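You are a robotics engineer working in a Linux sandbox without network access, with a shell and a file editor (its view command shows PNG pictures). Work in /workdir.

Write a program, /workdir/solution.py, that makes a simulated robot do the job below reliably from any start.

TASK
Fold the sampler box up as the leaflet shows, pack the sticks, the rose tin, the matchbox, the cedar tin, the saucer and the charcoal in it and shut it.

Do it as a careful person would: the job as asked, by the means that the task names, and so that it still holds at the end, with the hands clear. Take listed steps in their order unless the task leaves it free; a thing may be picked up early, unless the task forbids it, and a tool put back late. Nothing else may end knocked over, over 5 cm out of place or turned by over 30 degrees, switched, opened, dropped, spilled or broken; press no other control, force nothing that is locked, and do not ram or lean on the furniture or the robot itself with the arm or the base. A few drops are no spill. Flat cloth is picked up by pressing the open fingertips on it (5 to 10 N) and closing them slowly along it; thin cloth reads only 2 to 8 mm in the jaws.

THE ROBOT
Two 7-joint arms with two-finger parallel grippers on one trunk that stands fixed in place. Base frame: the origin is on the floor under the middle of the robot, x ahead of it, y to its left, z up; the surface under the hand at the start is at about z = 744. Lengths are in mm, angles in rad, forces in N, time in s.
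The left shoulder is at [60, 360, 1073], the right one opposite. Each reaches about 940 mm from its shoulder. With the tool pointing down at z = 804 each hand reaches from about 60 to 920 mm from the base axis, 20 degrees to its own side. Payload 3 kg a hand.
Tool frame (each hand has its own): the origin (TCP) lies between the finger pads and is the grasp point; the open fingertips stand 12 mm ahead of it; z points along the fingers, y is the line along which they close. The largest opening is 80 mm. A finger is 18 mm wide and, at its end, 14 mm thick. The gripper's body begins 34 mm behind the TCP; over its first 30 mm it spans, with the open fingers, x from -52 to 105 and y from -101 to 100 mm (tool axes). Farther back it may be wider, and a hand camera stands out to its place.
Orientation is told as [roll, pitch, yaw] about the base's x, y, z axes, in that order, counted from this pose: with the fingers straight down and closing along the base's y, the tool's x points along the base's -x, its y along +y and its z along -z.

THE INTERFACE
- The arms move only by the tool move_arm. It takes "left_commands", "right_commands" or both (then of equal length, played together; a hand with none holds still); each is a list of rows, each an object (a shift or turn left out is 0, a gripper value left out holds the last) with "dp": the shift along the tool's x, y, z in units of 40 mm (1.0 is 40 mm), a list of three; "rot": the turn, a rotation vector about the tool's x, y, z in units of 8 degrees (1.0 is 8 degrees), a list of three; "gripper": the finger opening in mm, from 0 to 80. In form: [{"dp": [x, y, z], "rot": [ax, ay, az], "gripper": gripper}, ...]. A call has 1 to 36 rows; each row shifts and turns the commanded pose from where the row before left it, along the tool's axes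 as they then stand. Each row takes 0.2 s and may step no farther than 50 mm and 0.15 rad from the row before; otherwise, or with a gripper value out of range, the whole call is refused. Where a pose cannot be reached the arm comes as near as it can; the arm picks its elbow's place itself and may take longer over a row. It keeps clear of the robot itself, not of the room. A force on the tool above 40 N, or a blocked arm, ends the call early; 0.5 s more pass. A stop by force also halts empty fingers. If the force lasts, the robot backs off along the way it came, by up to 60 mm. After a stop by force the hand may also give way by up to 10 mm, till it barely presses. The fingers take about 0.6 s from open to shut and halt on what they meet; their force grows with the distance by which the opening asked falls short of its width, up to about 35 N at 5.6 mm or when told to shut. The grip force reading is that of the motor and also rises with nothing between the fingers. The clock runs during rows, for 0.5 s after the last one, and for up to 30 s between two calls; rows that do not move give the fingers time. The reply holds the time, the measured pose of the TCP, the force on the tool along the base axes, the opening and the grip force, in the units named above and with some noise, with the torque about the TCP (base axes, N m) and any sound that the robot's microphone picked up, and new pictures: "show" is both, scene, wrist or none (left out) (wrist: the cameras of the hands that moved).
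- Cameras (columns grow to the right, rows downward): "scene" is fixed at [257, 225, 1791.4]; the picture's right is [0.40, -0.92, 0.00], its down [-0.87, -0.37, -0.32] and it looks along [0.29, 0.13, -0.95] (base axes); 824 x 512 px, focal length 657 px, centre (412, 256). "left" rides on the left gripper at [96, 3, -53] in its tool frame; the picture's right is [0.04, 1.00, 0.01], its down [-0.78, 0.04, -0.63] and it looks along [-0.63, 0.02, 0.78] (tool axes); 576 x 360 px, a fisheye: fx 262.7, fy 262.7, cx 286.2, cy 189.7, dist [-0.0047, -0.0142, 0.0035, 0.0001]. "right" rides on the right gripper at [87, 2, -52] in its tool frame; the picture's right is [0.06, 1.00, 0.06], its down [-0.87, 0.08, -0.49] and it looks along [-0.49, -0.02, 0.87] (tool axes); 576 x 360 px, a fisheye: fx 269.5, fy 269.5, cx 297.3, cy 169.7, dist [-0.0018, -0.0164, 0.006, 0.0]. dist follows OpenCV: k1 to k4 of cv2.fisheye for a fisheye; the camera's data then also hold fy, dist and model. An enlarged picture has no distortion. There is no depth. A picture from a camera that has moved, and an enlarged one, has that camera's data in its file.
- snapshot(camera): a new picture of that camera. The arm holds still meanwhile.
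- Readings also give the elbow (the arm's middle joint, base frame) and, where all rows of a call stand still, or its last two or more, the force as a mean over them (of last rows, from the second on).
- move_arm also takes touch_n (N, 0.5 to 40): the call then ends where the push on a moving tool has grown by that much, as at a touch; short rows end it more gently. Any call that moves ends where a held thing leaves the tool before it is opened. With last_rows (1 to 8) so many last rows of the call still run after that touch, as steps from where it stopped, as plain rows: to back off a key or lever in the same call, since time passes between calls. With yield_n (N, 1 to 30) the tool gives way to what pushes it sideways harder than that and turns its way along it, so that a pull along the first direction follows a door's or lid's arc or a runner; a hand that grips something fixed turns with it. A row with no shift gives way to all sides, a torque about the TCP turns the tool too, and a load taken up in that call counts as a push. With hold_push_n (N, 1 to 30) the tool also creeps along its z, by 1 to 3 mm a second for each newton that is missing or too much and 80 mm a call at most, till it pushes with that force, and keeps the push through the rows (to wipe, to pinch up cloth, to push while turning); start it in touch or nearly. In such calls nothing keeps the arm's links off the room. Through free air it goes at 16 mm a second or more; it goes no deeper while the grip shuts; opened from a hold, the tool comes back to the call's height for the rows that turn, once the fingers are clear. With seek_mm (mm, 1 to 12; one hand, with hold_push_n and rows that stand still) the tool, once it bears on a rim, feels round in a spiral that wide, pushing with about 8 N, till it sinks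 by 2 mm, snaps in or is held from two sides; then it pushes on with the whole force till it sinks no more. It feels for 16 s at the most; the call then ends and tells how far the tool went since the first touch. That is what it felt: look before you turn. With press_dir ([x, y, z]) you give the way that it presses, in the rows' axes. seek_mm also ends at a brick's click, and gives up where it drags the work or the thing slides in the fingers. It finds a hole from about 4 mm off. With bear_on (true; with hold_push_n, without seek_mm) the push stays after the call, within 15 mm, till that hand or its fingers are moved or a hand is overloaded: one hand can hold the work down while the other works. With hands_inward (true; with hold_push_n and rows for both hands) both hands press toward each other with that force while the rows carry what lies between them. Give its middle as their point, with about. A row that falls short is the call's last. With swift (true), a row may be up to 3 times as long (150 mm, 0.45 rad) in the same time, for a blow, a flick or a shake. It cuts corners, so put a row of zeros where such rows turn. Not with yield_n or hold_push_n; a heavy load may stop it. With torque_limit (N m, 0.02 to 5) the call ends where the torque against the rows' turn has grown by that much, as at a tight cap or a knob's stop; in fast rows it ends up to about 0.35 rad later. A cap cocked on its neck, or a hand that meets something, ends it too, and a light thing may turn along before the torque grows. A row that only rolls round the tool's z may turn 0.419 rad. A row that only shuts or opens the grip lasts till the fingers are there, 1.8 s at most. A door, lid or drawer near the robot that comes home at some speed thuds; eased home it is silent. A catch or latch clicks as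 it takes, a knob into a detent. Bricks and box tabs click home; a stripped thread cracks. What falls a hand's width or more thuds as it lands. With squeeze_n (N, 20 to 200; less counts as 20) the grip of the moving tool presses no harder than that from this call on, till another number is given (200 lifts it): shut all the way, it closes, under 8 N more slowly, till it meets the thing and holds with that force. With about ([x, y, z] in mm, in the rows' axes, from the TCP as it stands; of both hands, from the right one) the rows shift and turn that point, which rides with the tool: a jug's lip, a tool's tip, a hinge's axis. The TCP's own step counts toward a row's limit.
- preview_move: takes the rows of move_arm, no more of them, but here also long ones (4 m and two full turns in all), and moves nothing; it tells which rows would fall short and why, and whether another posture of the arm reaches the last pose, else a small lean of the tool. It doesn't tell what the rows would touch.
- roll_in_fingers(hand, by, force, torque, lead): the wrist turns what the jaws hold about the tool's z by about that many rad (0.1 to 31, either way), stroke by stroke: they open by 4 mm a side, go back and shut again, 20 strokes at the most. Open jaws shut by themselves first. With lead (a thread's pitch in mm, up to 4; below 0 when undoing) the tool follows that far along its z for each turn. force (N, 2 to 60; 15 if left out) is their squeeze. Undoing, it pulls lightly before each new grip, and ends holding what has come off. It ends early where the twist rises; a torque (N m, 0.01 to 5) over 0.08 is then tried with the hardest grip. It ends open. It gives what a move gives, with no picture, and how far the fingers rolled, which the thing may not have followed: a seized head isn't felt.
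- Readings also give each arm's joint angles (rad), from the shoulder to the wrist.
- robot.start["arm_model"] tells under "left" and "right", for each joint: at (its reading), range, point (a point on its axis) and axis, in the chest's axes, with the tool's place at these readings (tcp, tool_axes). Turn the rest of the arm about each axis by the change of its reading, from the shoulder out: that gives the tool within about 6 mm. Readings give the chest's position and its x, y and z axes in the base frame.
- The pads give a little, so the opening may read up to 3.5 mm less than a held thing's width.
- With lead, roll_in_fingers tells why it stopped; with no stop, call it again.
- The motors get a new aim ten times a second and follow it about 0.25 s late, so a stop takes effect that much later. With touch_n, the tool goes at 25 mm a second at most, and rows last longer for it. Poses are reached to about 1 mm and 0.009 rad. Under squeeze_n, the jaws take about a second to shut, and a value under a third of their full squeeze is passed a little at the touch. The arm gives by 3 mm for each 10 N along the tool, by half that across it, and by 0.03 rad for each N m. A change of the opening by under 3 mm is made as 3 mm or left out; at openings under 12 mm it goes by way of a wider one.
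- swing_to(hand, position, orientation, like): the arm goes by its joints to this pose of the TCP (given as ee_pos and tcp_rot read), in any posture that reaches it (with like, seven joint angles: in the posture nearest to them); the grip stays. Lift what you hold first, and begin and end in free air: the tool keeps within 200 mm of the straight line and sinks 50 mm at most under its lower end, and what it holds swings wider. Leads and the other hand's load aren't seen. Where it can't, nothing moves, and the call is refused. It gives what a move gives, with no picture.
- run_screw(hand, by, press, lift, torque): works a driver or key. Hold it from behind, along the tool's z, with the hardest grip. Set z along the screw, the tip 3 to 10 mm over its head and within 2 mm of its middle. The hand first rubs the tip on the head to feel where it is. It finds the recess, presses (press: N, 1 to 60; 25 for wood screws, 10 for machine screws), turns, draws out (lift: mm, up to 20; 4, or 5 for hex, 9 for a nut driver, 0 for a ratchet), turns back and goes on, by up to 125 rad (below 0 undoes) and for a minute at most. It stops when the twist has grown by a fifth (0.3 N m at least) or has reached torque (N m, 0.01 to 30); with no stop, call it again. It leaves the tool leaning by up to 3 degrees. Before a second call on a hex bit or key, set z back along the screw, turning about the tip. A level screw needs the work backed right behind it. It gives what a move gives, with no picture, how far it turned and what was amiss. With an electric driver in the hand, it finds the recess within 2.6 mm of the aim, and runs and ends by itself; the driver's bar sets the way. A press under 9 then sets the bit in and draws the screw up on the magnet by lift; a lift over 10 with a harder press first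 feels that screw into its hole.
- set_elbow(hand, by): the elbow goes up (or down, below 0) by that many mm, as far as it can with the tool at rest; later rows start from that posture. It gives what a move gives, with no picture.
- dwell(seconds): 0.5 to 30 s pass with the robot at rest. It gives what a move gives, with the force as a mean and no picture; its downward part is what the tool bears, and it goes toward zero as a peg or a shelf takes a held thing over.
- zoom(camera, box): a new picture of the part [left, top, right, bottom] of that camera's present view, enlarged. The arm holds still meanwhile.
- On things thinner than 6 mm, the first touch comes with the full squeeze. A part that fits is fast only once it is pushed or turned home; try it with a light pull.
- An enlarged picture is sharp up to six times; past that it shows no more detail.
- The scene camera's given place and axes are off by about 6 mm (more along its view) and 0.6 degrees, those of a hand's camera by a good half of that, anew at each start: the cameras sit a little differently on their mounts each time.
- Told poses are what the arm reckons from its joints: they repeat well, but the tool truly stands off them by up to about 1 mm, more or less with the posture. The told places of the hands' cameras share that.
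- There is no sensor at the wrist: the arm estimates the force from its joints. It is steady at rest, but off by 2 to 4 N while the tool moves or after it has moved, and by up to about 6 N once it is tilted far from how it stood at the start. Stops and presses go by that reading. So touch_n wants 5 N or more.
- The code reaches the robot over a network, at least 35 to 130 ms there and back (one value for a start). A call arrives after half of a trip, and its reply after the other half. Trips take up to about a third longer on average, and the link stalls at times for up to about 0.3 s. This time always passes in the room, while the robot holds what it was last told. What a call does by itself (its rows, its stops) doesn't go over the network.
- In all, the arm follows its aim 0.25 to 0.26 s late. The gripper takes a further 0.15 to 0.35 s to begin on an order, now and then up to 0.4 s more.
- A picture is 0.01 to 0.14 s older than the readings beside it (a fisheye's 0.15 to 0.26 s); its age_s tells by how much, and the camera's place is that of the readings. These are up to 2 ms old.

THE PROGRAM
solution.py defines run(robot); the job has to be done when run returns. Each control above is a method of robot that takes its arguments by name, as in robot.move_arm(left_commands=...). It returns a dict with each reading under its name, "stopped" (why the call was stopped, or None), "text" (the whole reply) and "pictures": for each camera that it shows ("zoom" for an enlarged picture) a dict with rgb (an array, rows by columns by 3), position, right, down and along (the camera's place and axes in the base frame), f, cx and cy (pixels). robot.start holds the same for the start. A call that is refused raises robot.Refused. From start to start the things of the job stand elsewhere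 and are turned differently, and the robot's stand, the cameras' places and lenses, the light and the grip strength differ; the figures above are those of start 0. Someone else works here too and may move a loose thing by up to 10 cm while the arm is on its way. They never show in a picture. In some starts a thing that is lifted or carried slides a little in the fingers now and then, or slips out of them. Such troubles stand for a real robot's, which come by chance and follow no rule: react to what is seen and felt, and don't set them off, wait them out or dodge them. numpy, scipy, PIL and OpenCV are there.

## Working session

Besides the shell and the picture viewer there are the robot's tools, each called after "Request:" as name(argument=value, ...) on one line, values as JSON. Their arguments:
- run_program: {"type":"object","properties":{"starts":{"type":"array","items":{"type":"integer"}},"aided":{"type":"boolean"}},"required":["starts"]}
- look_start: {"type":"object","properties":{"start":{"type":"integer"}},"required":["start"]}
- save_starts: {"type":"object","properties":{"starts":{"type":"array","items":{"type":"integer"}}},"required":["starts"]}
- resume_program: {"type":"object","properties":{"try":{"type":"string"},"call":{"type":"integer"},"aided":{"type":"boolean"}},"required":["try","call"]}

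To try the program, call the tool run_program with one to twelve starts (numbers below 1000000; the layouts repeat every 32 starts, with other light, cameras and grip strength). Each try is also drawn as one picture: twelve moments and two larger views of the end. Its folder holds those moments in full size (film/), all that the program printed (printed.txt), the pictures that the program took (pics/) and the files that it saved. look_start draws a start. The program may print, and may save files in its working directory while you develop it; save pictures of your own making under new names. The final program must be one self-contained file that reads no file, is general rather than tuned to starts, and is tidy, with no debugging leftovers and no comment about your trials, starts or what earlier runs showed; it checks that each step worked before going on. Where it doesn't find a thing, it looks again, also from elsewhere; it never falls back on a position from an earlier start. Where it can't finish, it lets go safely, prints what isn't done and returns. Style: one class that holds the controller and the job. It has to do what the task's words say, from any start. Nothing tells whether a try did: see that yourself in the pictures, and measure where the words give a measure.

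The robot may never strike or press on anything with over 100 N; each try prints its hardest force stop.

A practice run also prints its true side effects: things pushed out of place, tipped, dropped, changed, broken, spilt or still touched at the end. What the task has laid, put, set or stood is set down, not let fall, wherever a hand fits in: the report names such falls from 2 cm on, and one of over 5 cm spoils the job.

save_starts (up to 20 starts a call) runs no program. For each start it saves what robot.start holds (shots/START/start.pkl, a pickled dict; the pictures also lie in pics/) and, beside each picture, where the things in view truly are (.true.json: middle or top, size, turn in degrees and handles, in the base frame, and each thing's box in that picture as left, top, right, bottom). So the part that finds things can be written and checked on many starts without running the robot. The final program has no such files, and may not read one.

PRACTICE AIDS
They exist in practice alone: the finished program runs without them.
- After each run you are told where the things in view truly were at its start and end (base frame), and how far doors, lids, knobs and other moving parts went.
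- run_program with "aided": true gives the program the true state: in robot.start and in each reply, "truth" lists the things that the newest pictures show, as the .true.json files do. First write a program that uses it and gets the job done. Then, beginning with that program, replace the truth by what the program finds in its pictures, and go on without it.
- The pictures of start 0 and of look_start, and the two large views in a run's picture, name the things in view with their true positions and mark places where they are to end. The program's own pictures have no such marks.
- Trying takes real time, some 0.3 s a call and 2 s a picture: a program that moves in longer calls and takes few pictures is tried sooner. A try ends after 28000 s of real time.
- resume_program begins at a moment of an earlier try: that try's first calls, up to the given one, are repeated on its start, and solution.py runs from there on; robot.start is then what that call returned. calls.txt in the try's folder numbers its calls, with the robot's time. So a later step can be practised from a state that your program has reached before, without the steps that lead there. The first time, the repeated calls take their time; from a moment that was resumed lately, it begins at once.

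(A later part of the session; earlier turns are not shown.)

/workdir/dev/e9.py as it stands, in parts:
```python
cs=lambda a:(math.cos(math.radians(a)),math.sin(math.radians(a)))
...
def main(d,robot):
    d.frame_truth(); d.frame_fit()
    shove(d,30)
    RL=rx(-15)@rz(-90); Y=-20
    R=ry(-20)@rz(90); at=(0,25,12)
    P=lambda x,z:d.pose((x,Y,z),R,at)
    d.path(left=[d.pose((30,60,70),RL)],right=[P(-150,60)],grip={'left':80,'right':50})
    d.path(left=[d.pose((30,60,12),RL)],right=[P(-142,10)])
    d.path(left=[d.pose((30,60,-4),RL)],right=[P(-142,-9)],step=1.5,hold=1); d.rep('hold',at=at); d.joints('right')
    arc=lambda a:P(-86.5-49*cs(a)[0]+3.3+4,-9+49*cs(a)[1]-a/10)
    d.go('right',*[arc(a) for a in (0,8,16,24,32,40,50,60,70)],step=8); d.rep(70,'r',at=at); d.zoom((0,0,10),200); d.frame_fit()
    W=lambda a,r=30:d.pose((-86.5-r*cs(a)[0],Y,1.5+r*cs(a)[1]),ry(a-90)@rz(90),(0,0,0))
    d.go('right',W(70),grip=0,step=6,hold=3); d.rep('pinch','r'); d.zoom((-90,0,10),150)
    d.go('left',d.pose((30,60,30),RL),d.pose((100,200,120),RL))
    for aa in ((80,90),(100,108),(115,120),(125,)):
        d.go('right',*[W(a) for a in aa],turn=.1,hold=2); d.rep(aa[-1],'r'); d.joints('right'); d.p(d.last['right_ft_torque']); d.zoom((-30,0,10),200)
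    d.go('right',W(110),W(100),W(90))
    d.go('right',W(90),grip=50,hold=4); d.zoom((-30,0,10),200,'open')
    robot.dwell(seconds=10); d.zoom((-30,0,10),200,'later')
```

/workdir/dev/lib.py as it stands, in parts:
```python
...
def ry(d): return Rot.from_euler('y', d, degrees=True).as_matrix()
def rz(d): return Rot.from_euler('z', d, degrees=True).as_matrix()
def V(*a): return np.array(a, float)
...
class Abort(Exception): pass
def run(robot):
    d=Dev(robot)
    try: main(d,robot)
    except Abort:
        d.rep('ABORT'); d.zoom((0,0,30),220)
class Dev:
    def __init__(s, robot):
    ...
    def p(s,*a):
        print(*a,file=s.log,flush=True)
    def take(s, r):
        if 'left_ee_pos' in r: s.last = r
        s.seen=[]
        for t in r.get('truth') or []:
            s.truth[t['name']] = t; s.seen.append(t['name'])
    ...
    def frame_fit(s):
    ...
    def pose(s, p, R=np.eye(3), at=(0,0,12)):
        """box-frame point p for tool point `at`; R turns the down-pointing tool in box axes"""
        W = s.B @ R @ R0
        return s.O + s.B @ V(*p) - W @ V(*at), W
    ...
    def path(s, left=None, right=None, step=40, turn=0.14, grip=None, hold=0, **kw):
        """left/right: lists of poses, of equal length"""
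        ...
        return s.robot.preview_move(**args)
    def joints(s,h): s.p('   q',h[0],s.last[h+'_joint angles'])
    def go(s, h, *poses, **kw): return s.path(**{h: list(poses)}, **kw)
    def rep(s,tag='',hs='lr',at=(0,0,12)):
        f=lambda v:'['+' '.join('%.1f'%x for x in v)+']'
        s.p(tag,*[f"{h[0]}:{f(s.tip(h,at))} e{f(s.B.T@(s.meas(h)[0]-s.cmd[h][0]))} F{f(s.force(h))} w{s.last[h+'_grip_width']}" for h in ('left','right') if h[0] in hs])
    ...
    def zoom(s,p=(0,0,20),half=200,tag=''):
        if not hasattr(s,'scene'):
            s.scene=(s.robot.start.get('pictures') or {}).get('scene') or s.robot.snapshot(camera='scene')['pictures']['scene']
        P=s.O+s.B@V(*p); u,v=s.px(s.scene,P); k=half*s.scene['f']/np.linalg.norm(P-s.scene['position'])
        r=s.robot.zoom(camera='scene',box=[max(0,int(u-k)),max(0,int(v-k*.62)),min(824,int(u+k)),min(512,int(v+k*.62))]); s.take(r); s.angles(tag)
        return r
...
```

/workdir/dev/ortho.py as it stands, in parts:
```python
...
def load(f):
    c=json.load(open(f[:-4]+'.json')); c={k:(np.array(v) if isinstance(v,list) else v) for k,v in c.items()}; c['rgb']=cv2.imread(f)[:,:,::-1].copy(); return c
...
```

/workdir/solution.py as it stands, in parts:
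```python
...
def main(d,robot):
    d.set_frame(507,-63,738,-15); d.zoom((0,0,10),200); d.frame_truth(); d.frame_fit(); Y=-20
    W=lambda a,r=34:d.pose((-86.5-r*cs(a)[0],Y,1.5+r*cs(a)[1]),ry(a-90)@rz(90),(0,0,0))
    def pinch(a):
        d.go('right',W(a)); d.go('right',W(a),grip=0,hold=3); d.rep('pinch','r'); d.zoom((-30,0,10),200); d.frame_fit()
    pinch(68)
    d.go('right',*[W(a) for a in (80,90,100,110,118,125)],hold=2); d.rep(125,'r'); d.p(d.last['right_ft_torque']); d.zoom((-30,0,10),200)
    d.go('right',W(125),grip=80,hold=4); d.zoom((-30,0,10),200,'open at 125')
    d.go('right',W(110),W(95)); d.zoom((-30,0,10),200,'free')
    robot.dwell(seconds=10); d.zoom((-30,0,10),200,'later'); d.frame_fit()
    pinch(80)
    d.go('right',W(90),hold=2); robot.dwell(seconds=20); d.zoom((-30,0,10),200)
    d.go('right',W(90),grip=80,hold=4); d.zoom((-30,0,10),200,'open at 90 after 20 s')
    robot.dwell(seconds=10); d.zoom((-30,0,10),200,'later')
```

View /workdir/out/a.png

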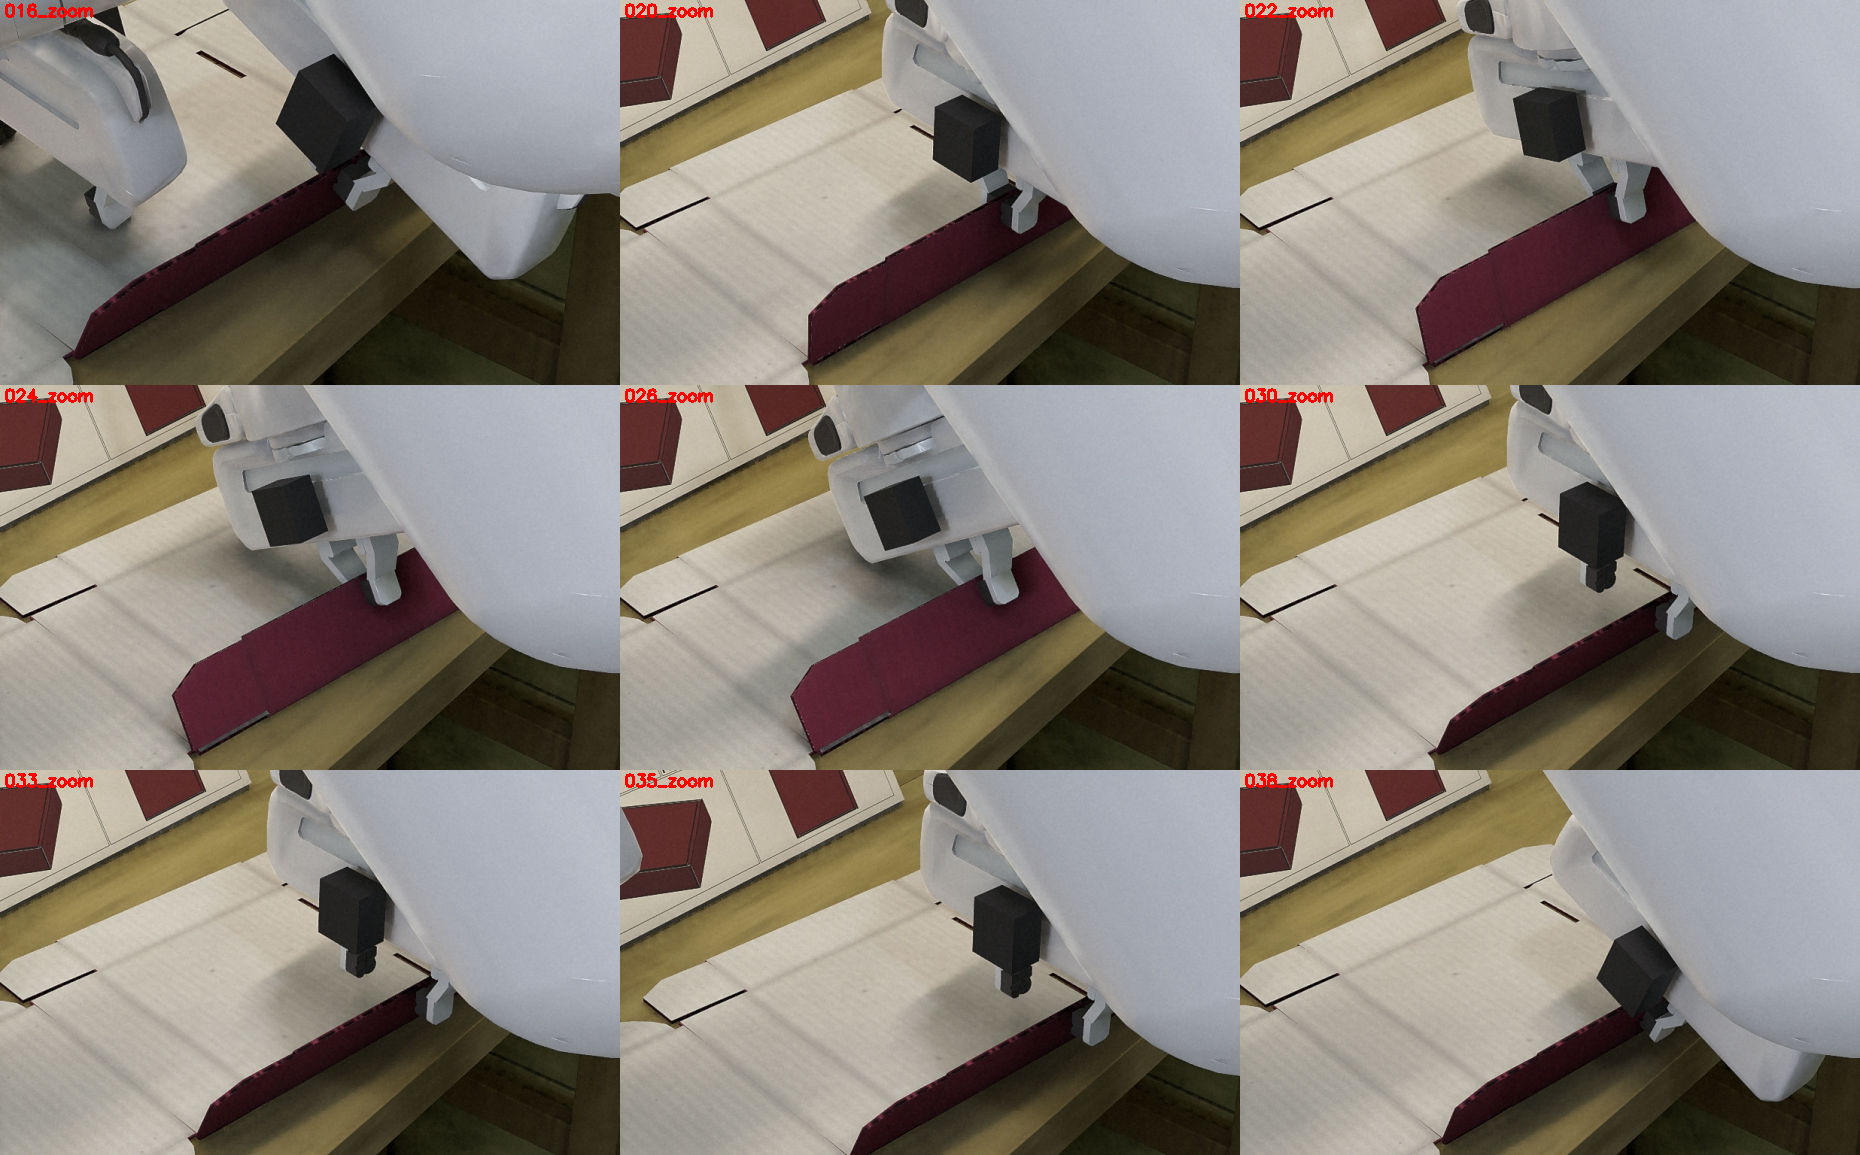

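```bash
cd /workdir && python3 - <<'EOF'
s=open('dev/lib.py').read()
s=s.replace('''def run(robot):
    d=Dev(robot)
    try: main(d,robot)
    except Abort:
        d.rep('ABORT'); d.zoom((0,0,30),220)
''','''STATE=None
class Counted:
    def __init__(s,robot,n): s._r=robot; s.n=n; s.start=robot.start; s.Refused=robot.Refused; s.before=None
    def __getattr__(s,k):
        f=getattr(s._r,k)
        def g(**kw):
            if s.before: s.before()
            s.n+=1
            return f(**kw)
        return g
def run(robot):
    st=pickle.loads(STATE) if STATE else None
    robot=Counted(robot,st['n'] if st else 0)
    d=Dev(robot); states={}
    if st: d.cmd=st['cmd']; d.O=st['O']; d.B=st['B']
    def save(): states[robot.n]=dict(n=robot.n,cmd=dict(d.cmd),O=getattr(d,'O',None),B=getattr(d,'B',None))
    robot.before=save
    try: main(d,robot)
    except Abort:
        d.rep('ABORT'); d.joints('left'); d.joints('right'); d.zoom((0,0,30),220)
    finally:
        save(); pickle.dump(states,open('states.pkl','wb'))
''')
s=s.replace("    def joints(s,h)","    def mark(s,tag=''): s.take(s.robot.dwell(seconds=0.5)); s.p('MARK',tag,s.robot.n)\n    def joints(s,h)")
open('dev/lib.py','w').write(s)
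EOF
cat > dev/mk <<'EOF'
#!/bin/bash
# mk exp.py [try call]
cd /workdir; cat dev/lib.py "$1" > solution.py
if [ -n "$2" ]; then python3 -c "
import pickle
print('STATE=',repr(pickle.dumps(pickle.load(open('runs/$2/states.pkl','rb'))[$3])))" >> solution.py; fi
python3 -m py_compile solution.py
EOF
python3 - <<'EOF'
s=open('/workdir/dev/e9.py').read()
a=s.index("    W=lambda a,r=30")
s=s[:a]+'''    W=lambda a,r=40:d.pose((-86.5-r*cs(a)[0],Y,1.5+r*cs(a)[1]),ry(a-90)@rz(90),(0,0,0))
    d.go('right',W(70),grip=0,step=8,hold=3); d.rep('pinch','r'); d.zoom((-30,0,10),200); d.frame_fit()
    d.go('left',d.pose((30,60,30),RL),d.pose((100,200,120),RL)); d.mark('pinched')
    def pinch(a):
        d.go('right',W(a)); d.go('right',W(a),grip=0,hold=3); d.rep('pinch','r'); d.zoom((-30,0,10),200); d.frame_fit()
    d.go('right',*[W(a) for a in (78,86,94,102,110,118,125)],hold=2); d.rep(125,'r'); d.p(d.last['right_ft_torque']); d.zoom((-30,0,10),200)
    d.go('right',W(125),grip=80,hold=4); d.rep('open','r'); d.zoom((-30,0,10),200,'open at 125')
    d.go('right',W(110),W(95)); d.rep('free','r'); d.zoom((-30,0,10),200,'free')
    robot.dwell(seconds=10); d.zoom((-30,0,10),200,'later'); d.frame_fit()
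'''
s=s.replace("d.go('right',W(125),grip=80,hold=4)","d.go('right',W(125),grip=16,hold=2); d.go('right',W(125,75),step=20)").replace("d.go('right',W(110),W(95)); ","")
open('/workdir/dev/e9.py','w').write(s)
EOF
dev/mk dev/e9.py
```

```text
(no output)
```

Request:
run_program(starts=[19], aided=true)

```text
start 19: the program ran to its end; ended at 43 s after 23 calls; force stops 0; side effects: none; picture: runs/022_start19/film.png
truly, at the start (base frame, mm): sampler box middle [532.0, -71.0, 739.0], turned -15.0 degrees; sticks middle [502.0, -563.0, 748.0], turned -30.0 degrees; sampler box inside top [532.0, -69.0, 741.0], turned -15.0 degrees; rose tin middle [621.0, -540.0, 749.0], turned 9.0 degrees; matchbox middle [433.0, -312.0, 746.0], turned 71.0 degrees; cedar tin middle [674.0, -407.0, 749.0], turned 176.0 degrees; saucer middle [564.0, -416.0, 746.0], turned -179.0 degrees; charcoal middle [598.0, -337.0, 748.0], turned -97.0 degrees; sampler box left side middle [424.0, -41.0, 739.0], turned to 0.0 degrees (shut 90.0, open 0.0); sampler box left back ear middle [454.0, 65.0, 739.0], turned to 0.0 degrees (shut 90.0, open 0.0); sampler box back wall middle [561.0, 37.0, 739.0], turned to -0.0 degrees (shut 90.0, open 0.0); sampler box left front ear middle [395.0, -150.0, 739.0], turned to -0.0 degrees (shut 90.0, open 0.0); sampler box front wall middle [502.0, -178.0, 739.0], turned to -0.0 degrees (shut 90.0, open 0.0); sampler box right side middle [639.0, -100.0, 739.0], turned to 0.0 degrees (shut 90.0, open 0.0); sampler box right back ear middle [668.0, 7.0, 739.0], turned to 0.0 degrees (shut 90.0, open 0.0); sampler box wall top middle [495.0, -205.0, 739.0], turned to -0.0 degrees (shut 90.0, open 0.0)
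truly, at the end (base frame, mm): sampler box middle [538.0, -74.0, 739.0], turned -14.0 degrees; sticks middle [502.0, -563.0, 748.0], turned -30.0 degrees; sampler box inside top [538.0, -72.0, 741.0], turned -14.0 degrees; rose tin middle [621.0, -540.0, 749.0], turned 9.0 degrees; matchbox middle [433.0, -312.0, 746.0], turned 71.0 degrees; cedar tin middle [674.0, -407.0, 749.0], turned 176.0 degrees; saucer middle [564.0, -416.0, 746.0], turned -179.0 degrees; charcoal middle [598.0, -337.0, 748.0], turned -97.0 degrees; sampler box left side middle [444.0, -50.0, 762.0], turned to 65.1 degrees (shut 90.0, open 0.0); sampler box left front ear middle [417.0, -159.0, 761.0], turned to -0.0 degrees (shut 90.0, open 0.0); sampler box right lid wing middle [689.0, 116.0, 739.0], turned to 0.1 degrees (shut 90.0, open 0.0); sampler box front wall middle [511.0, -182.0, 739.0], turned to 0.0 degrees (shut 90.0, open 0.0); sampler box left back ear middle [471.0, 57.0, 761.0], turned to 0.0 degrees (shut 90.0, open 0.0); sampler box lid middle [590.0, 137.0, 739.0], turned to 0.0 degrees (shut 90.0, open 0.0); sampler box wall top middle [504.0, -209.0, 739.0], turned to 0.0 degrees (shut 90.0, open 0.0); sampler box back wall middle [565.0, 34.0, 739.0], turned to -0.0 degrees (shut 90.0, open 0.0)
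truly, parts that move: sampler box left side turns from 90 (shut) to 0 (open) degrees: 0 at the start, 0 to 125 on the way, 65.1 at the end; sampler box left back ear turns from 90 (shut) to 0 (open) degrees: 0 at the start, 0 to 0 on the way, 0 at the end; sampler box back wall turns from 90 (shut) to 0 (open) degrees: -0 at the start, -0 to -0 on the way, -0 at the end; sampler box left front ear turns from 90 (shut) to 0 (open) degrees: -0 at the start, -0 to -0 on the way, -0 at the end; sampler box front wall turns from 90 (shut) to 0 (open) degrees: -0 at the start, -0 to -0 on the way, 0 at the end; sampler box right side turns from 90 (shut) to 0 (open) degrees: 0 at the start, 0 to 0.1 on the way, 0.1 at the end; sampler box right back ear turns from 90 (shut) to 0 (open) degrees: 0 at the start, 0 to 0.3 on the way, 0.3 at the end; sampler box wall top turns from 90 (shut) to 0 (open) degrees: -0 at the start, -0 to -0 on the way, 0 at the end
```

```bash
cd /workdir && W=480 dev/show 4
```

```text
runs/022_start19
   >>  box[-29.9   0.9   1. ] yaw-15.0 tilt0
hold l:[56.1 59.2 4.7] e[1.1 -0.9 8.7] F[-6.2 0.7 19.7] w79.9 r:[-142.4 -19.4 -8.5] e[-0.3 0.5 0.4] F[1.4 1.7 1.5] w50.0
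   q r [-1.623, -0.59, 2.499, 2.58, -0.295, -0.049, -0.023]
70 r:[-97.5 -20.0 30.2] e[-1.4 -0.0 0.0] F[-4.5 4.0 -2.0] w50.4
   >>  LS=66 box[ 4.3 -0.6  1. ] yaw-15.0 tilt0
pinch r:[-94.4 -20.2 30.5] e[1.6 -0.2 2.6] F[6.3 0.7 7.2] w2.2
   >>  LS=68 box[3.2 0.5 1. ] yaw-14.0 tilt0
MARK pinched 15
125 r:[-68.7 -19.8 27.4] e[1.8 0.2 2.9] F[-0.2 1.6 8.5] w2.2
[-0.22, -0.15, 0.42]
   >>  LS=125 box[-1.3 -0.1  1. ] yaw-14.0 tilt0
open r:[-49.6 -20.3 53.3] e[0.7 -0.3 0.2] F[0.6 2.4 0.3] w15.8
   >> open at 125 LS=65 box[29.3 -2.6  1. ] yaw-14.0 tilt0
free r:[-49.6 -20.3 53.3] e[0.7 -0.3 0.2] F[0.6 2.4 0.3] w15.8
   >> free LS=65 box[29.3 -2.6  1. ] yaw-14.0 tilt0
   >> later LS=65 box[29.3 -2.6  1. ] yaw-14.0 tilt0
```

```bash
cd /workdir
cat >> dev/lib.py <<'EOF'
cs=lambda a:(math.cos(math.radians(a)),math.sin(math.radians(a)))
EOF
cat > dev/e10.py <<'EOF'
def main(d,robot):
    Y=-20
    W=lambda a,r=40,dz=0,dx=0:d.pose((dx-86.5-r*cs(a)[0],Y,dz+1.5+r*cs(a)[1]),ry(a-90)@rz(90),(0,0,0))
    d.go('right',*[W(a) for a in (78,86,94,102,110)],hold=1)
    d.go('right',*[W(a) for a in (100,90,80,70,65)],W(65,dz=40,dx=-20),hold=2); d.rep('lifted','r'); d.joints('right'); d.zoom((0,0,10),220)
    for n in ('',' right side',' front wall',' lid',' inner wall'):
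        if 'sampler box'+n in d.seen: d.p(n,d.B.T@(V(*d.truth['sampler box'+n]['centre'])-d.O))
    R=ry(10)@rz(-90); at=(0,40,12); YL=50
    P=lambda x,z:d.pose((x-20,YL,z),R,at)
    d.go('left',P(145,100)); d.go('left',P(145,15),step=15);  d.go('left',P(145,5),step=4); d.mark('ready'); d.zoom((60,0,10),220)
    d.go('left',P(130,5),step=4); d.rep('touch',at=at); d.zoom((60,0,10),220)
    d.path(left=[P(126,7),P(122,10)],right=[W(72,dz=20,dx=-20),W(80,dx=-20)],step=8); d.rep('lowered',at=at); d.zoom((60,0,10),220)
    for pts in (((116,18),(110,24)),((102,28),(93,30))):
        d.go('left',*[P(*p) for p in pts],step=6); d.rep('up',at=at); d.zoom((60,0,10),220)
EOF
dev/mk dev/e10.py 022_start19 15
```

```text
(no output)
```

Request:
resume_program(try="022_start19", call=15, aided=true)

```text
start 19: the program ran to its end; ended at 32 s after 4 calls; force stops 0; side effects: sampler left side is still touched; picture: runs/023_start19/film.png
truly, at the start (base frame, mm): sampler box middle [532.0, -71.0, 739.0], turned -15.0 degrees; sticks middle [502.0, -563.0, 748.0], turned -30.0 degrees; sampler box inside top [532.0, -69.0, 741.0], turned -15.0 degrees; rose tin middle [621.0, -540.0, 749.0], turned 9.0 degrees; matchbox middle [433.0, -312.0, 746.0], turned 71.0 degrees; cedar tin middle [674.0, -407.0, 749.0], turned 176.0 degrees; saucer middle [564.0, -416.0, 746.0], turned -179.0 degrees; charcoal middle [598.0, -337.0, 748.0], turned -97.0 degrees; sampler box left side middle [424.0, -41.0, 739.0], turned to 0.0 degrees (shut 90.0, open 0.0); sampler box left back ear middle [454.0, 65.0, 739.0], turned to 0.0 degrees (shut 90.0, open 0.0); sampler box back wall middle [561.0, 37.0, 739.0], turned to -0.0 degrees (shut 90.0, open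 0.0); sampler box left front ear middle [395.0, -150.0, 739.0], turned to -0.0 degrees (shut 90.0, open 0.0); sampler box front wall middle [502.0, -178.0, 739.0], turned to -0.0 degrees (shut 90.0, open 0.0); sampler box right side middle [639.0, -100.0, 739.0], turned to 0.0 degrees (shut 90.0, open 0.0); sampler box right back ear middle [668.0, 7.0, 739.0], turned to 0.0 degrees (shut 90.0, open 0.0); sampler box wall top middle [495.0, -205.0, 739.0], turned to -0.0 degrees (shut 90.0, open 0.0)
truly, at the end (base frame, mm): sampler box middle [508.0, -68.0, 762.0], turned -16.0 degrees; sticks middle [502.0, -563.0, 748.0], turned -30.0 degrees; sampler box inside top [508.0, -66.0, 764.0], turned -16.0 degrees; rose tin middle [621.0, -540.0, 749.0], turned 9.0 degrees; matchbox middle [433.0, -312.0, 746.0], turned 71.0 degrees; cedar tin middle [674.0, -407.0, 749.0], turned 176.0 degrees; saucer middle [564.0, -416.0, 746.0], turned -179.0 degrees; charcoal middle [598.0, -337.0, 748.0], turned -97.0 degrees; sampler box left side middle [403.0, -38.0, 752.0], turned to 19.4 degrees (shut 90.0, open 0.0); sampler box right lid wing middle [664.0, 117.0, 778.0], turned to 0.0 degrees (shut 90.0, open 0.0); sampler box left front ear middle [372.0, -146.0, 752.0], turned to 0.0 degrees (shut 90.0, open 0.0); sampler box left back ear middle [433.0, 69.0, 751.0], turned to 0.0 degrees (shut 90.0, open 0.0); sampler box right back ear middle [643.0, 9.0, 781.0], turned to 0.3 degrees (shut 90.0, open 0.0); sampler box lid middle [568.0, 141.0, 761.0], turned to 0.0 degrees (shut 90.0, open 0.0); sampler box front wall middle [477.0, -175.0, 762.0], turned to 0.0 degrees (shut 90.0, open 0.0); sampler box back wall middle [538.0, 39.0, 762.0], turned to -0.6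 degrees (shut 90.0, open 0.0)
truly, parts that move: sampler box left side turns from 90 (shut) to 0 (open) degrees: 0 at the start, 0 to 68.2 on the way, 19.4 at the end; sampler box left back ear turns from 90 (shut) to 0 (open) degrees: 0 at the start, 0 to 0 on the way, 0 at the end; sampler box back wall turns from 90 (shut) to 0 (open) degrees: -0 at the start, -0.6 to -0 on the way, -0.6 at the end; sampler box left front ear turns from 90 (shut) to 0 (open) degrees: -0 at the start, -0 to -0 on the way, 0 at the end; sampler box front wall turns from 90 (shut) to 0 (open) degrees: -0 at the start, -0 to -0 on the way, 0 at the end; sampler box right side turns from 90 (shut) to 0 (open) degrees: 0 at the start, 0 to 0.1 on the way, 0.1 at the end; sampler box right back ear turns from 90 (shut) to 0 (open) degrees: 0 at the start, 0 to 0.3 on the way, 0.3 at the end; sampler box wall top turns from 90 (shut) to 0 (open) degrees: -0 at the start, -0 to -0 on the way, -0 at the end
```

```bash
cd /workdir && W=560 dev/show 3
```

```text
runs/023_start19
   note: ["right hand out of reach, approached as far as the arm can: row 10 (row 10: the arm would meet the robot's body; short by 22.0 mm and 0.0 rad)"]
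ABORT l:[99.7 199.6 119.6] e[-0.3 -0.4 -0.4] F[0.2 0.6 -1.6] w79.9 r:[-118.6 -18.9 15.1] e[0.0 0.0 0.0] F[-4.8 -1.7 34.2] w2.2
   q l [-0.215, 0.658, 0.618, 1.852, -0.154, 0.719, -1.414]
   q r [-0.949, -1.119, 2.286, 2.377, -1.098, 0.663, 1.368]
   >>  BW=-1 LS=19 box[-1.3 -4.3 24. ] yaw-16.0 tilt10
```

```bash
cd /workdir && cat > dev/kin.py <<'EOF'
import numpy as np, pickle, json, math
from scipy.spatial.transform import Rotation as Rot
np.set_printoptions(suppress=True, precision=2, linewidth=200)
R0=np.diag([-1.,1,-1])
def rot(a,t):
    x,y,z=a; c,s=math.cos(t),math.sin(t); C=1-c
    return np.array([[c+x*x*C,x*y*C-z*s,x*z*C+y*s],[y*x*C+z*s,c+y*y*C,y*z*C-x*s],[z*x*C-y*s,z*y*C+x*s,c+z*z*C]])
rx=lambda d:rot((1,0,0),math.radians(d)); ry=lambda d:rot((0,1,0),math.radians(d)); rz=lambda d:rot((0,0,1),math.radians(d))
V=lambda *a:np.array(a,float)
class Arm:
    def __init__(s,st,h):
        m=st['arm_model'][h]; C=np.array(st['chest axes']).T; c=np.array(st['chest position'])
        s.q0=np.array(m['at']); s.lim=np.array(m['range']); s.pt=np.array(m['point'])@C.T+c
        s.ax=np.array(m['axis'])@C.T; s.ax/=np.linalg.norm(s.ax,axis=1)[:,None]
        s.tcp=C@m['tcp']+c; s.R=C@np.array(m['tool_axes']).T
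    def fk(s,q):
        R=np.eye(3); t=np.zeros(3); P=[];A=[]
        for i in range(7):
            P.append(R@s.pt[i]+t); A.append(R@s.ax[i])
            R=R@rot(s.ax[i],q[i]-s.q0[i]); t=P[-1]-R@s.pt[i]
        return R@s.tcp+t,R@s.R,np.array(P),np.array(A)
    def jac(s,q):
        p,R,P,A=s.fk(q); return p,R,np.vstack([np.cross(A,p-P).T/1000,A.T])
    def ik(s,q,p,R,it=20,null=None):
        q=q.copy()
        for k in range(it):
            p1,R1,J=s.jac(q); e=np.r_[(p-p1)/1000,Rot.from_matrix(R@R1.T).as_rotvec()]
            if k>1 and np.abs(e).max()<1e-4: break
            Ji=J.T@np.linalg.inv(J@J.T+1e-5*np.eye(6)); dq=Ji@e
            if null is not None: dq+=(np.eye(7)-Ji@J)@null(q)
            q=np.clip(q+dq*min(1,0.3/max(np.abs(dq).max(),1e-9)),s.lim[:,0],s.lim[:,1])
        return q,np.abs(e).max()
    def line(s,q,p,R,**k):
        p0,Q0=s.fk(q)[:2]; rv=Rot.from_matrix(R@Q0.T).as_rotvec(); n=int(max(np.linalg.norm(p-p0)/20,np.linalg.norm(rv)/0.07))+1; w=0
        for i in range(1,n+1):
            q,e=s.ik(q,p0+(p-p0)*i/n,Rot.from_rotvec(rv*i/n).as_matrix()@Q0,**k); w=max(w,e)
        return q,w
def start(n):
    st=pickle.load(open(f'/workdir/shots/{n}/start.pkl','rb')); T={}
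    for c in ('scene','left','right'):
        j=json.load(open(f'/workdir/shots/{n}/pics/000_{c}.true.json'))
        for t in (j if isinstance(j,list) else j.get('things',[])): T[t['name']]=t
    return st,T
EOF
cd dev && python3 - <<'EOF'
from kin import *
st,T=start(19); a=Arm(st,'right'); print(a.q0, T['sampler box'])
O=V(532,-71,738)+rz(-15)@V(-30,0,0); B=rz(-15)
def pose(p,R,at=(0,0,12)):
    W=B@R@R0; return O+B@V(*p)-W@V(*at),W
for name,null in (('none',None),('home',lambda q:0.05*(a.q0-q)),('mid',lambda q:0.05*(a.lim.mean(1)-q))):
    q=a.q0
    for p in ((-150,-20,60),(-142,-20,-9)):
        q,e=a.line(q,*pose(p,ry(-20)@rz(90),(0,25,12)),null=null)
    print(name,q,e,a.fk(q)[2][3])
q=V(-1.611, -0.597, 2.489, 2.583, -0.307, -0.056, -0.009); print(a.fk(q)[0],pose(p,ry(-20)@rz(90),(0,25,12))[0],a.fk(q)[2][3])
for q in ([-0.949, -1.119, 2.286, 2.377, -1.098, 0.663, 1.368],[0.232, 0.583, 0.492, 2.36, -0.888, 0.368, 1.77],[-0.328, -0.244, 0.965, 2.972, 1.333, 0.363, -1.916],[-2.054, -0.422, 2.82, 2.461, 0.421, 0.29, -0.925]):
    p,R,P,A=a.fk(V(*q)); print(p,P[3],P[5],B.T@R[:,2])
EOF
```

```text
[-0.48 -0.53  0.04  2.7   0.02  0.97 -0.46] {'name': 'sampler box', 'centre': [532.0, -71.0, 739.0], 'size': [173.0, 173.0, 3.0], 'yaw': -15.0, 'tilt': 0, 'foot_top_z': [738.0, 741.0], 'box': [471, 113, 557, 214]}
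none [-1.62 -0.59  2.49  2.58 -0.34 -0.05  0.  ] 9.95001674480136e-06 [ 121.26 -131.88 1298.58]
home [ 0.23  0.52  0.47  2.43 -1.58  0.5   0.83] 8.083828011534409e-05 [ 267.21 -272.99 1310.05]
mid [ 0.34  0.5   0.37  2.43 -1.55  0.45  0.83] 7.128105921547741e-05 [ 256.86 -259.56 1313.53]
[378.92 -49.16 748.27] [379.41 -50.82 748.83] [ 119.47 -130.3  1297.46]
[380.01 -49.26 755.29] [ -68.65  -73.42 1162.24] [192.02 -15.45 874.21] [ 0.99 -0.01 -0.16]
[375.72  -1.62 750.77] [ 279.49 -268.1  1296.79] [364.53 -88.24 958.14] [ 0.03  0.   -1.  ]
[ 338.24 -226.53  849.83] [  52.79 -285.86 1390.98] [ 251.35 -226.46 1057.34] [ 0.01  0.26 -0.97]
[423.16 -60.97 779.89] [ 176.51 -194.23 1329.19] [338.14 -94.15 985.5 ] [ 0.02  0.   -1.  ]
```

```bash
cd /workdir && ls runs/023_start19/film; python3 -c "
import cv2
a=cv2.imread('runs/023_start19/film.png'); print(a.shape); cv2.imwrite('out/a.png',a[a.shape[0]*55//100:])"
```

```text
00_0s.png
01_6s.png
02_6s.png
03_13s.png
04_13s.png
05_21s.png
06_21s.png
07_29s.png
08_29s.png
09_32s.png
10_32s.png
11_32s.png
(1000, 1280, 3)
```

View /workdir/out/a.png

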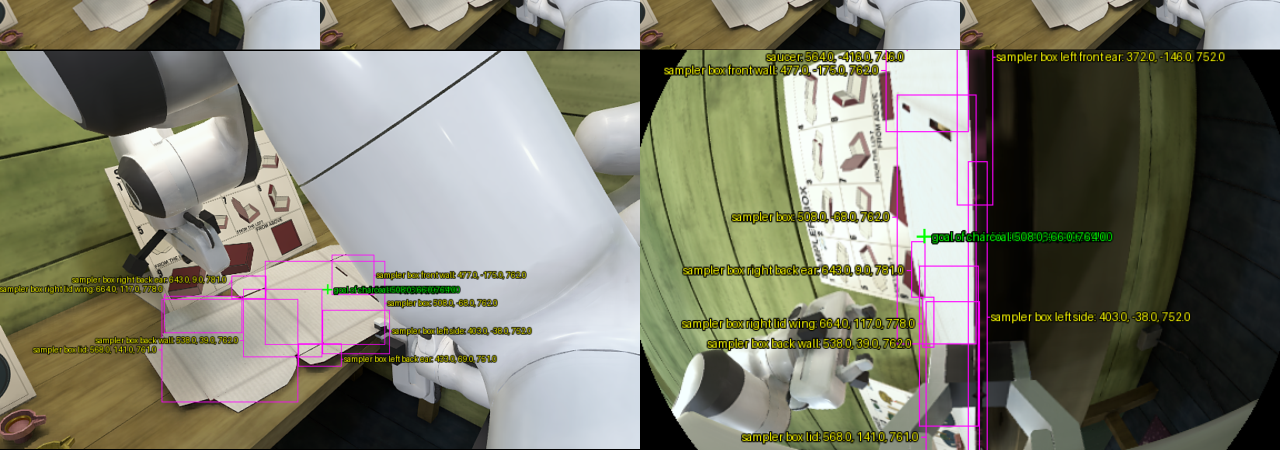

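```bash
cd /workdir && python3 - <<'EOF'
s=open('dev/mk').read()
s=s.replace("print('STATE=',repr(pickle.dumps(pickle.load(open('runs/$2/states.pkl','rb'))[$3])))","print('STATE=',repr(pickle.dumps(dict(pickle.load(open('runs/$2/states.pkl','rb'))[$3-1],n=$3))))")
open('dev/mk','w').write(s)
EOF
dev/mk dev/e10.py 022_start19 15
```

```text
(no output)
```

Request:
resume_program(try="022_start19", call=15, aided=true)

```text
start 19: the program ran to its end; ended at 43 s after 17 calls; force stops 0; side effects: sampler left side is still touched; picture: runs/024_start19/film.png
truly, at the start (base frame, mm): sampler box middle [532.0, -71.0, 739.0], turned -15.0 degrees; sticks middle [502.0, -563.0, 748.0], turned -30.0 degrees; sampler box inside top [532.0, -69.0, 741.0], turned -15.0 degrees; rose tin middle [621.0, -540.0, 749.0], turned 9.0 degrees; matchbox middle [433.0, -312.0, 746.0], turned 71.0 degrees; cedar tin middle [674.0, -407.0, 749.0], turned 176.0 degrees; saucer middle [564.0, -416.0, 746.0], turned -179.0 degrees; charcoal middle [598.0, -337.0, 748.0], turned -97.0 degrees; sampler box left side middle [424.0, -41.0, 739.0], turned to 0.0 degrees (shut 90.0, open 0.0); sampler box left back ear middle [454.0, 65.0, 739.0], turned to 0.0 degrees (shut 90.0, open 0.0); sampler box back wall middle [561.0, 37.0, 739.0], turned to -0.0 degrees (shut 90.0, open 0.0); sampler box left front ear middle [395.0, -150.0, 739.0], turned to -0.0 degrees (shut 90.0, open 0.0); sampler box front wall middle [502.0, -178.0, 739.0], turned to -0.0 degrees (shut 90.0, open 0.0); sampler box right side middle [639.0, -100.0, 739.0], turned to 0.0 degrees (shut 90.0, open 0.0); sampler box right back ear middle [668.0, 7.0, 739.0], turned to 0.0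 degrees (shut 90.0, open 0.0); sampler box wall top middle [495.0, -205.0, 739.0], turned to -0.0 degrees (shut 90.0, open 0.0)
truly, at the end (base frame, mm): sampler box middle [492.0, -60.0, 739.0], turned -14.0 degrees; sticks middle [502.0, -563.0, 748.0], turned -30.0 degrees; sampler box inside top [493.0, -58.0, 741.0], turned -14.0 degrees; rose tin middle [621.0, -540.0, 749.0], turned 9.0 degrees; matchbox middle [433.0, -312.0, 746.0], turned 71.0 degrees; cedar tin middle [674.0, -407.0, 749.0], turned 176.0 degrees; saucer middle [564.0, -416.0, 746.0], turned -179.0 degrees; charcoal middle [598.0, -337.0, 748.0], turned -97.0 degrees; sampler box left side middle [404.0, -38.0, 763.0], turned to 79.1 degrees (shut 90.0, open 0.0); sampler box right side middle [600.0, -87.0, 739.0], turned to 0.2 degrees (shut 90.0, open 0.0); sampler box right back ear middle [627.0, 20.0, 739.0], turned to 0.4 degrees (shut 90.0, open 0.0); sampler box back wall middle [520.0, 48.0, 739.0], turned to 0.0 degrees (shut 90.0, open 0.0); sampler box left front ear middle [376.0, -147.0, 763.0], turned to 0.0 degrees (shut 90.0, open 0.0); sampler box left back ear middle [431.0, 70.0, 763.0], turned to 0.0 degrees (shut 90.0, open 0.0); sampler box front wall middle [465.0, -168.0, 739.0], turned to 0.0 degrees (shut 90.0, open 0.0); sampler box wall top middle [458.0, -195.0, 739.0], turned to -0.0 degrees (shut 90.0, open 0.0)
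truly, parts that move: sampler box left side turns from 90 (shut) to 0 (open) degrees: 0 at the start, 0 to 109.7 on the way, 79.1 at the end; sampler box left back ear turns from 90 (shut) to 0 (open) degrees: 0 at the start, 0 to 0 on the way, 0 at the end; sampler box back wall turns from 90 (shut) to 0 (open) degrees: -0 at the start, -0.4 to -0 on the way, 0 at the end; sampler box left front ear turns from 90 (shut) to 0 (open) degrees: -0 at the start, -0 to -0 on the way, 0 at the end; sampler box front wall turns from 90 (shut) to 0 (open) degrees: -0 at the start, -0 to -0 on the way, 0 at the end; sampler box right side turns from 90 (shut) to 0 (open) degrees: 0 at the start, 0 to 0.2 on the way, 0.2 at the end; sampler box right back ear turns from 90 (shut) to 0 (open) degrees: 0 at the start, 0 to 0.4 on the way, 0.4 at the end; sampler box wall top turns from 90 (shut) to 0 (open) degrees: -0 at the start, -0 to -0 on the way, -0 at the end
```

```bash
cd /workdir && W=560 dev/show 3
```

```text
runs/024_start19
lifted r:[-118.5 -20.0 66.5] e[-0.2 -0.0 -0.4] F[5.0 1.6 -1.6] w2.2
   q r [-1.086, -0.632, 2.187, 2.615, 0.778, 0.105, -0.878]
   >>  LS=56 box[-20.4  -1.9  23. ] yaw-14.0 tilt9
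 [-20.4  -1.9  23. ]
 front wall [ -19.9 -113.2   24. ]
 lid [-20.3 215.9  22. ]
MARK ready 23
   >>  LS=56 box[-20.4  -1.9  23. ] yaw-14.0 tilt9
touch l:[110.6 49.2 3.4] e[0.7 -0.8 -1.6] F[0.1 0.7 -1.3] w79.9 r:[-154.6 -20.1 49.7] e[0.1 -0.1 -0.4] F[1.0 2.0 -1.5] w2.2
   >>  LS=56 box[-20.4  -1.9  23. ] yaw-14.0 tilt9
lowered l:[102.6 48.9 9.5] e[0.6 -1.1 -0.6] F[0.4 -0.3 -2.6] w79.9 r:[-150.0 -19.2 25.6] e[0.7 0.8 3.6] F[-0.8 2.7 11.6] w2.2
   >>  LS=79 box[-18.7  -0.5   1. ] yaw-14.0 tilt0
up l:[90.4 49.5 23.5] e[0.4 -0.5 -0.6] F[1.2 -1.5 -1.7] w79.9 r:[-150.1 -19.2 25.5] e[0.6 0.8 3.5] F[-0.8 1.5 12.7] w2.2
   >>  LS=79 box[-18.7  -0.5   1. ] yaw-14.0 tilt0
up l:[73.8 49.3 29.0] e[0.8 -0.8 -1.1] F[1.0 0.6 -0.8] w79.9 r:[-150.1 -19.2 25.5] e[0.6 0.8 3.5] F[0.1 1.3 9.3] w2.2
   >>  LS=79 box[-18.7  -0.5   1. ] yaw-14.0 tilt0
```

```bash
cd /workdir && cat > dev/e10.py <<'EOF'
def main(d,robot):
    Y=-20
    W=lambda a,r=40,dz=0,dx=0:d.pose((dx-86.5-r*cs(a)[0],Y,dz+1.5+r*cs(a)[1]),ry(a-90)@rz(90),(0,0,0))
    d.go('right',*[W(a) for a in (78,86,94,102,110,118)],hold=1)
    d.go('right',*[W(a) for a in (100,90,80,70)],W(65,dz=10),W(50,dz=25,dx=-10),hold=2); d.rep('lifted','r'); d.joints('right'); d.zoom((0,0,10),220)
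    R=ry(12)@rz(-90); at=(0,40,12); YL=50
    P=lambda x,z:d.pose((x-10,YL,z),R,at)
    d.go('left',P(143,100)); d.go('left',P(143,16),step=15); d.mark('ready'); d.zoom((60,0,10),220)
    d.go('left',P(130,16),step=4); d.rep('touch',at=at); d.zoom((60,0,10),220)
    d.path(left=[P(128,14),P(125,12)],right=[W(62,dz=10,dx=-10),W(80,dx=-10)],step=8); d.rep('lowered',at=at); d.zoom((60,0,10),220)
    for pts in (((120,14),(116,18)),((110,24),),((102,28),(93,30))):
        d.go('left',*[P(*p) for p in pts],step=6); d.rep('up',at=at); d.zoom((60,0,10),220)
    d.mark('far up')
EOF
dev/mk dev/e10.py 022_start19 15
```

```text
(no output)
```

Request:
resume_program(try="022_start19", call=15, aided=true)

```text
start 19: the program ran to its end; ended at 44 s after 19 calls; force stops 0; side effects: sampler left side is still touched; picture: runs/025_start19/film.png
truly, at the start (base frame, mm): sampler box middle [532.0, -71.0, 739.0], turned -15.0 degrees; sticks middle [502.0, -563.0, 748.0], turned -30.0 degrees; sampler box inside top [532.0, -69.0, 741.0], turned -15.0 degrees; rose tin middle [621.0, -540.0, 749.0], turned 9.0 degrees; matchbox middle [433.0, -312.0, 746.0], turned 71.0 degrees; cedar tin middle [674.0, -407.0, 749.0], turned 176.0 degrees; saucer middle [564.0, -416.0, 746.0], turned -179.0 degrees; charcoal middle [598.0, -337.0, 748.0], turned -97.0 degrees; sampler box left side middle [424.0, -41.0, 739.0], turned to 0.0 degrees (shut 90.0, open 0.0); sampler box left back ear middle [454.0, 65.0, 739.0], turned to 0.0 degrees (shut 90.0, open 0.0); sampler box back wall middle [561.0, 37.0, 739.0], turned to -0.0 degrees (shut 90.0, open 0.0); sampler box left front ear middle [395.0, -150.0, 739.0], turned to -0.0 degrees (shut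 90.0, open 0.0); sampler box front wall middle [502.0, -178.0, 739.0], turned to -0.0 degrees (shut 90.0, open 0.0); sampler box right side middle [639.0, -100.0, 739.0], turned to 0.0 degrees (shut 90.0, open 0.0); sampler box right back ear middle [668.0, 7.0, 739.0], turned to 0.0 degrees (shut 90.0, open 0.0); sampler box wall top middle [495.0, -205.0, 739.0], turned to -0.0 degrees (shut 90.0, open 0.0)
truly, at the end (base frame, mm): sampler box middle [502.0, -63.0, 739.0], turned -14.0 degrees; sticks middle [502.0, -563.0, 748.0], turned -30.0 degrees; sampler box inside top [502.0, -62.0, 741.0], turned -14.0 degrees; rose tin middle [621.0, -540.0, 749.0], turned 9.0 degrees; matchbox middle [433.0, -312.0, 746.0], turned 71.0 degrees; cedar tin middle [674.0, -407.0, 749.0], turned 176.0 degrees; saucer middle [564.0, -416.0, 746.0], turned -179.0 degrees; charcoal middle [598.0, -337.0, 748.0], turned -97.0 degrees; sampler box left side middle [414.0, -41.0, 763.0], turned to 79.3 degrees (shut 90.0, open 0.0); sampler box right side middle [610.0, -91.0, 739.0], turned to 0.1 degrees (shut 90.0, open 0.0); sampler box back wall middle [530.0, 44.0, 739.0], turned to 0.0 degrees (shut 90.0, open 0.0); sampler box right back ear middle [637.0, 16.0, 739.0], turned to 0.5 degrees (shut 90.0, open 0.0); sampler box left front ear middle [386.0, -150.0, 763.0], turned to 0.0 degrees (shut 90.0, open 0.0); sampler box left back ear middle [441.0, 66.0, 763.0], turned to 0.0 degrees (shut 90.0, open 0.0); sampler box front wall middle [474.0, -171.0, 739.0], turned to 0.0 degrees (shut 90.0, open 0.0); sampler box wall top middle [468.0, -198.0, 739.0], turned to -0.0 degrees (shut 90.0, open 0.0)
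truly, parts that move: sampler box left side turns from 90 (shut) to 0 (open) degrees: 0 at the start, 0 to 117.9 on the way, 79.3 at the end; sampler box left back ear turns from 90 (shut) to 0 (open) degrees: 0 at the start, 0 to 0 on the way, 0 at the end; sampler box back wall turns from 90 (shut) to 0 (open) degrees: -0 at the start, -0.1 to -0 on the way, 0 at the end; sampler box left front ear turns from 90 (shut) to 0 (open) degrees: -0 at the start, -0 to -0 on the way, 0 at the end; sampler box front wall turns from 90 (shut) to 0 (open) degrees: -0 at the start, -0 to -0 on the way, 0 at the end; sampler box right side turns from 90 (shut) to 0 (open) degrees: 0 at the start, 0 to 0.1 on the way, 0.1 at the end; sampler box right back ear turns from 90 (shut) to 0 (open) degrees: 0 at the start, 0 to 0.5 on the way, 0.5 at the end; sampler box wall top turns from 90 (shut) to 0 (open) degrees: -0 at the start, -0 to -0 on the way, -0 at the end
```

```bash
cd /workdir && W=560 dev/show 3
```

```text
runs/025_start19
lifted r:[-113.7 -20.2 48.0] e[0.8 -0.2 0.1] F[2.2 -0.5 -2.6] w2.2
   q r [-0.958, -0.941, 2.244, 2.581, 0.951, -0.003, -0.775]
   >>  LS=44 box[-7.8 -2.8 15. ] yaw-15.0 tilt6
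MARK ready 22
   >>  LS=45 box[-7.8 -2.8 14. ] yaw-15.0 tilt5
touch l:[119.9 49.5 15.8] e[-0.2 -0.7 -0.3] F[0.9 -0.2 -0.9] w79.9 r:[-144.7 -20.2 21.9] e[0.4 -0.2 -0.3] F[-0.1 1.4 -2.6] w2.2
   >>  LS=45 box[-7.8 -2.8 14. ] yaw-15.0 tilt5
lowered l:[115.6 49.1 11.5] e[0.6 -1.0 -0.6] F[0.9 1.0 -0.9] w79.9 r:[-139.6 -19.7 26.4] e[1.1 0.2 4.3] F[-0.6 -0.7 14.0] w2.2
   >>  LS=79 RBE=0 box[-8.1 -1.9  1. ] yaw-14.0 tilt0
up l:[106.6 49.9 16.8] e[0.6 -0.2 -1.3] F[1.6 -0.3 -2.7] w79.9 r:[-139.6 -19.7 26.4] e[1.1 0.2 4.3] F[-0.2 -0.4 13.5] w2.2
   >>  LS=79 RBE=0 box[-8.1 -1.9  1. ] yaw-14.0 tilt0
up l:[100.7 49.7 23.2] e[0.7 -0.4 -0.9] F[1.0 -0.9 -2.0] w79.9 r:[-139.6 -19.7 26.3] e[1.1 0.2 4.2] F[0.1 -0.1 10.2] w2.2
   >>  LS=79 RBE=0 box[-8.1 -1.9  1. ] yaw-14.0 tilt0
up l:[83.3 49.0 29.2] e[0.2 -1.2 -0.9] F[1.4 0.1 -1.0] w79.9 r:[-139.5 -19.7 26.3] e[1.2 0.3 4.2] F[-0.4 -0.5 13.4] w2.2
   >>  LS=79 RBE=0 box[-8.1 -1.9  1. ] yaw-14.0 tilt0
MARK far up 34
```

```bash
cd /workdir; cat > dev/e10.py <<'EOF'
def main(d,robot):
    Y=-20
    def W(a,pitch=0,dz=0,r=40):
        c=V(0,-191,0); return d.pose(c+rx(pitch)@(V(-86.5-r*cs(a)[0],Y,1.5+r*cs(a)[1])-c)+V(0,0,dz),rx(pitch)@ry(a-90)@rz(90),(0,0,0))
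    d.go('right',*[W(a) for a in (78,86,94,102,106)],hold=1)
    d.go('right',*[W(a) for a in (100,90,80,70)],W(68,5,4),hold=2); d.rep('lifted','r'); d.joints('right'); d.zoom((0,0,10),220)
    R=ry(15)@rz(-90); at=(0,40,12); YL=50
    P=lambda x,z:d.pose((x,YL,z),R,at)
    d.go('left',P(146,100)); d.go('left',P(146,16),step=15); d.go('left',P(146,5),step=4); d.mark('ready'); d.zoom((60,0,10),220)
    d.go('left',P(127,5),step=4); d.rep('touch',at=at); d.zoom((60,0,10),220)
    d.path(left=[P(125,5),P(123,5)],right=[W(76,2.5,2),W(85)],step=8); d.rep('lowered',at=at); d.zoom((60,0,10),220)
    for pts in (((118,9),(114,14)),((108,22),),((100,28),(92,30))):
        d.go('left',*[P(*p) for p in pts],step=6); d.rep('up',at=at); d.zoom((60,0,10),220)
    d.mark('far up')
EOF
dev/mk dev/e10.py 022_start19 15
```

```text
(no output)
```

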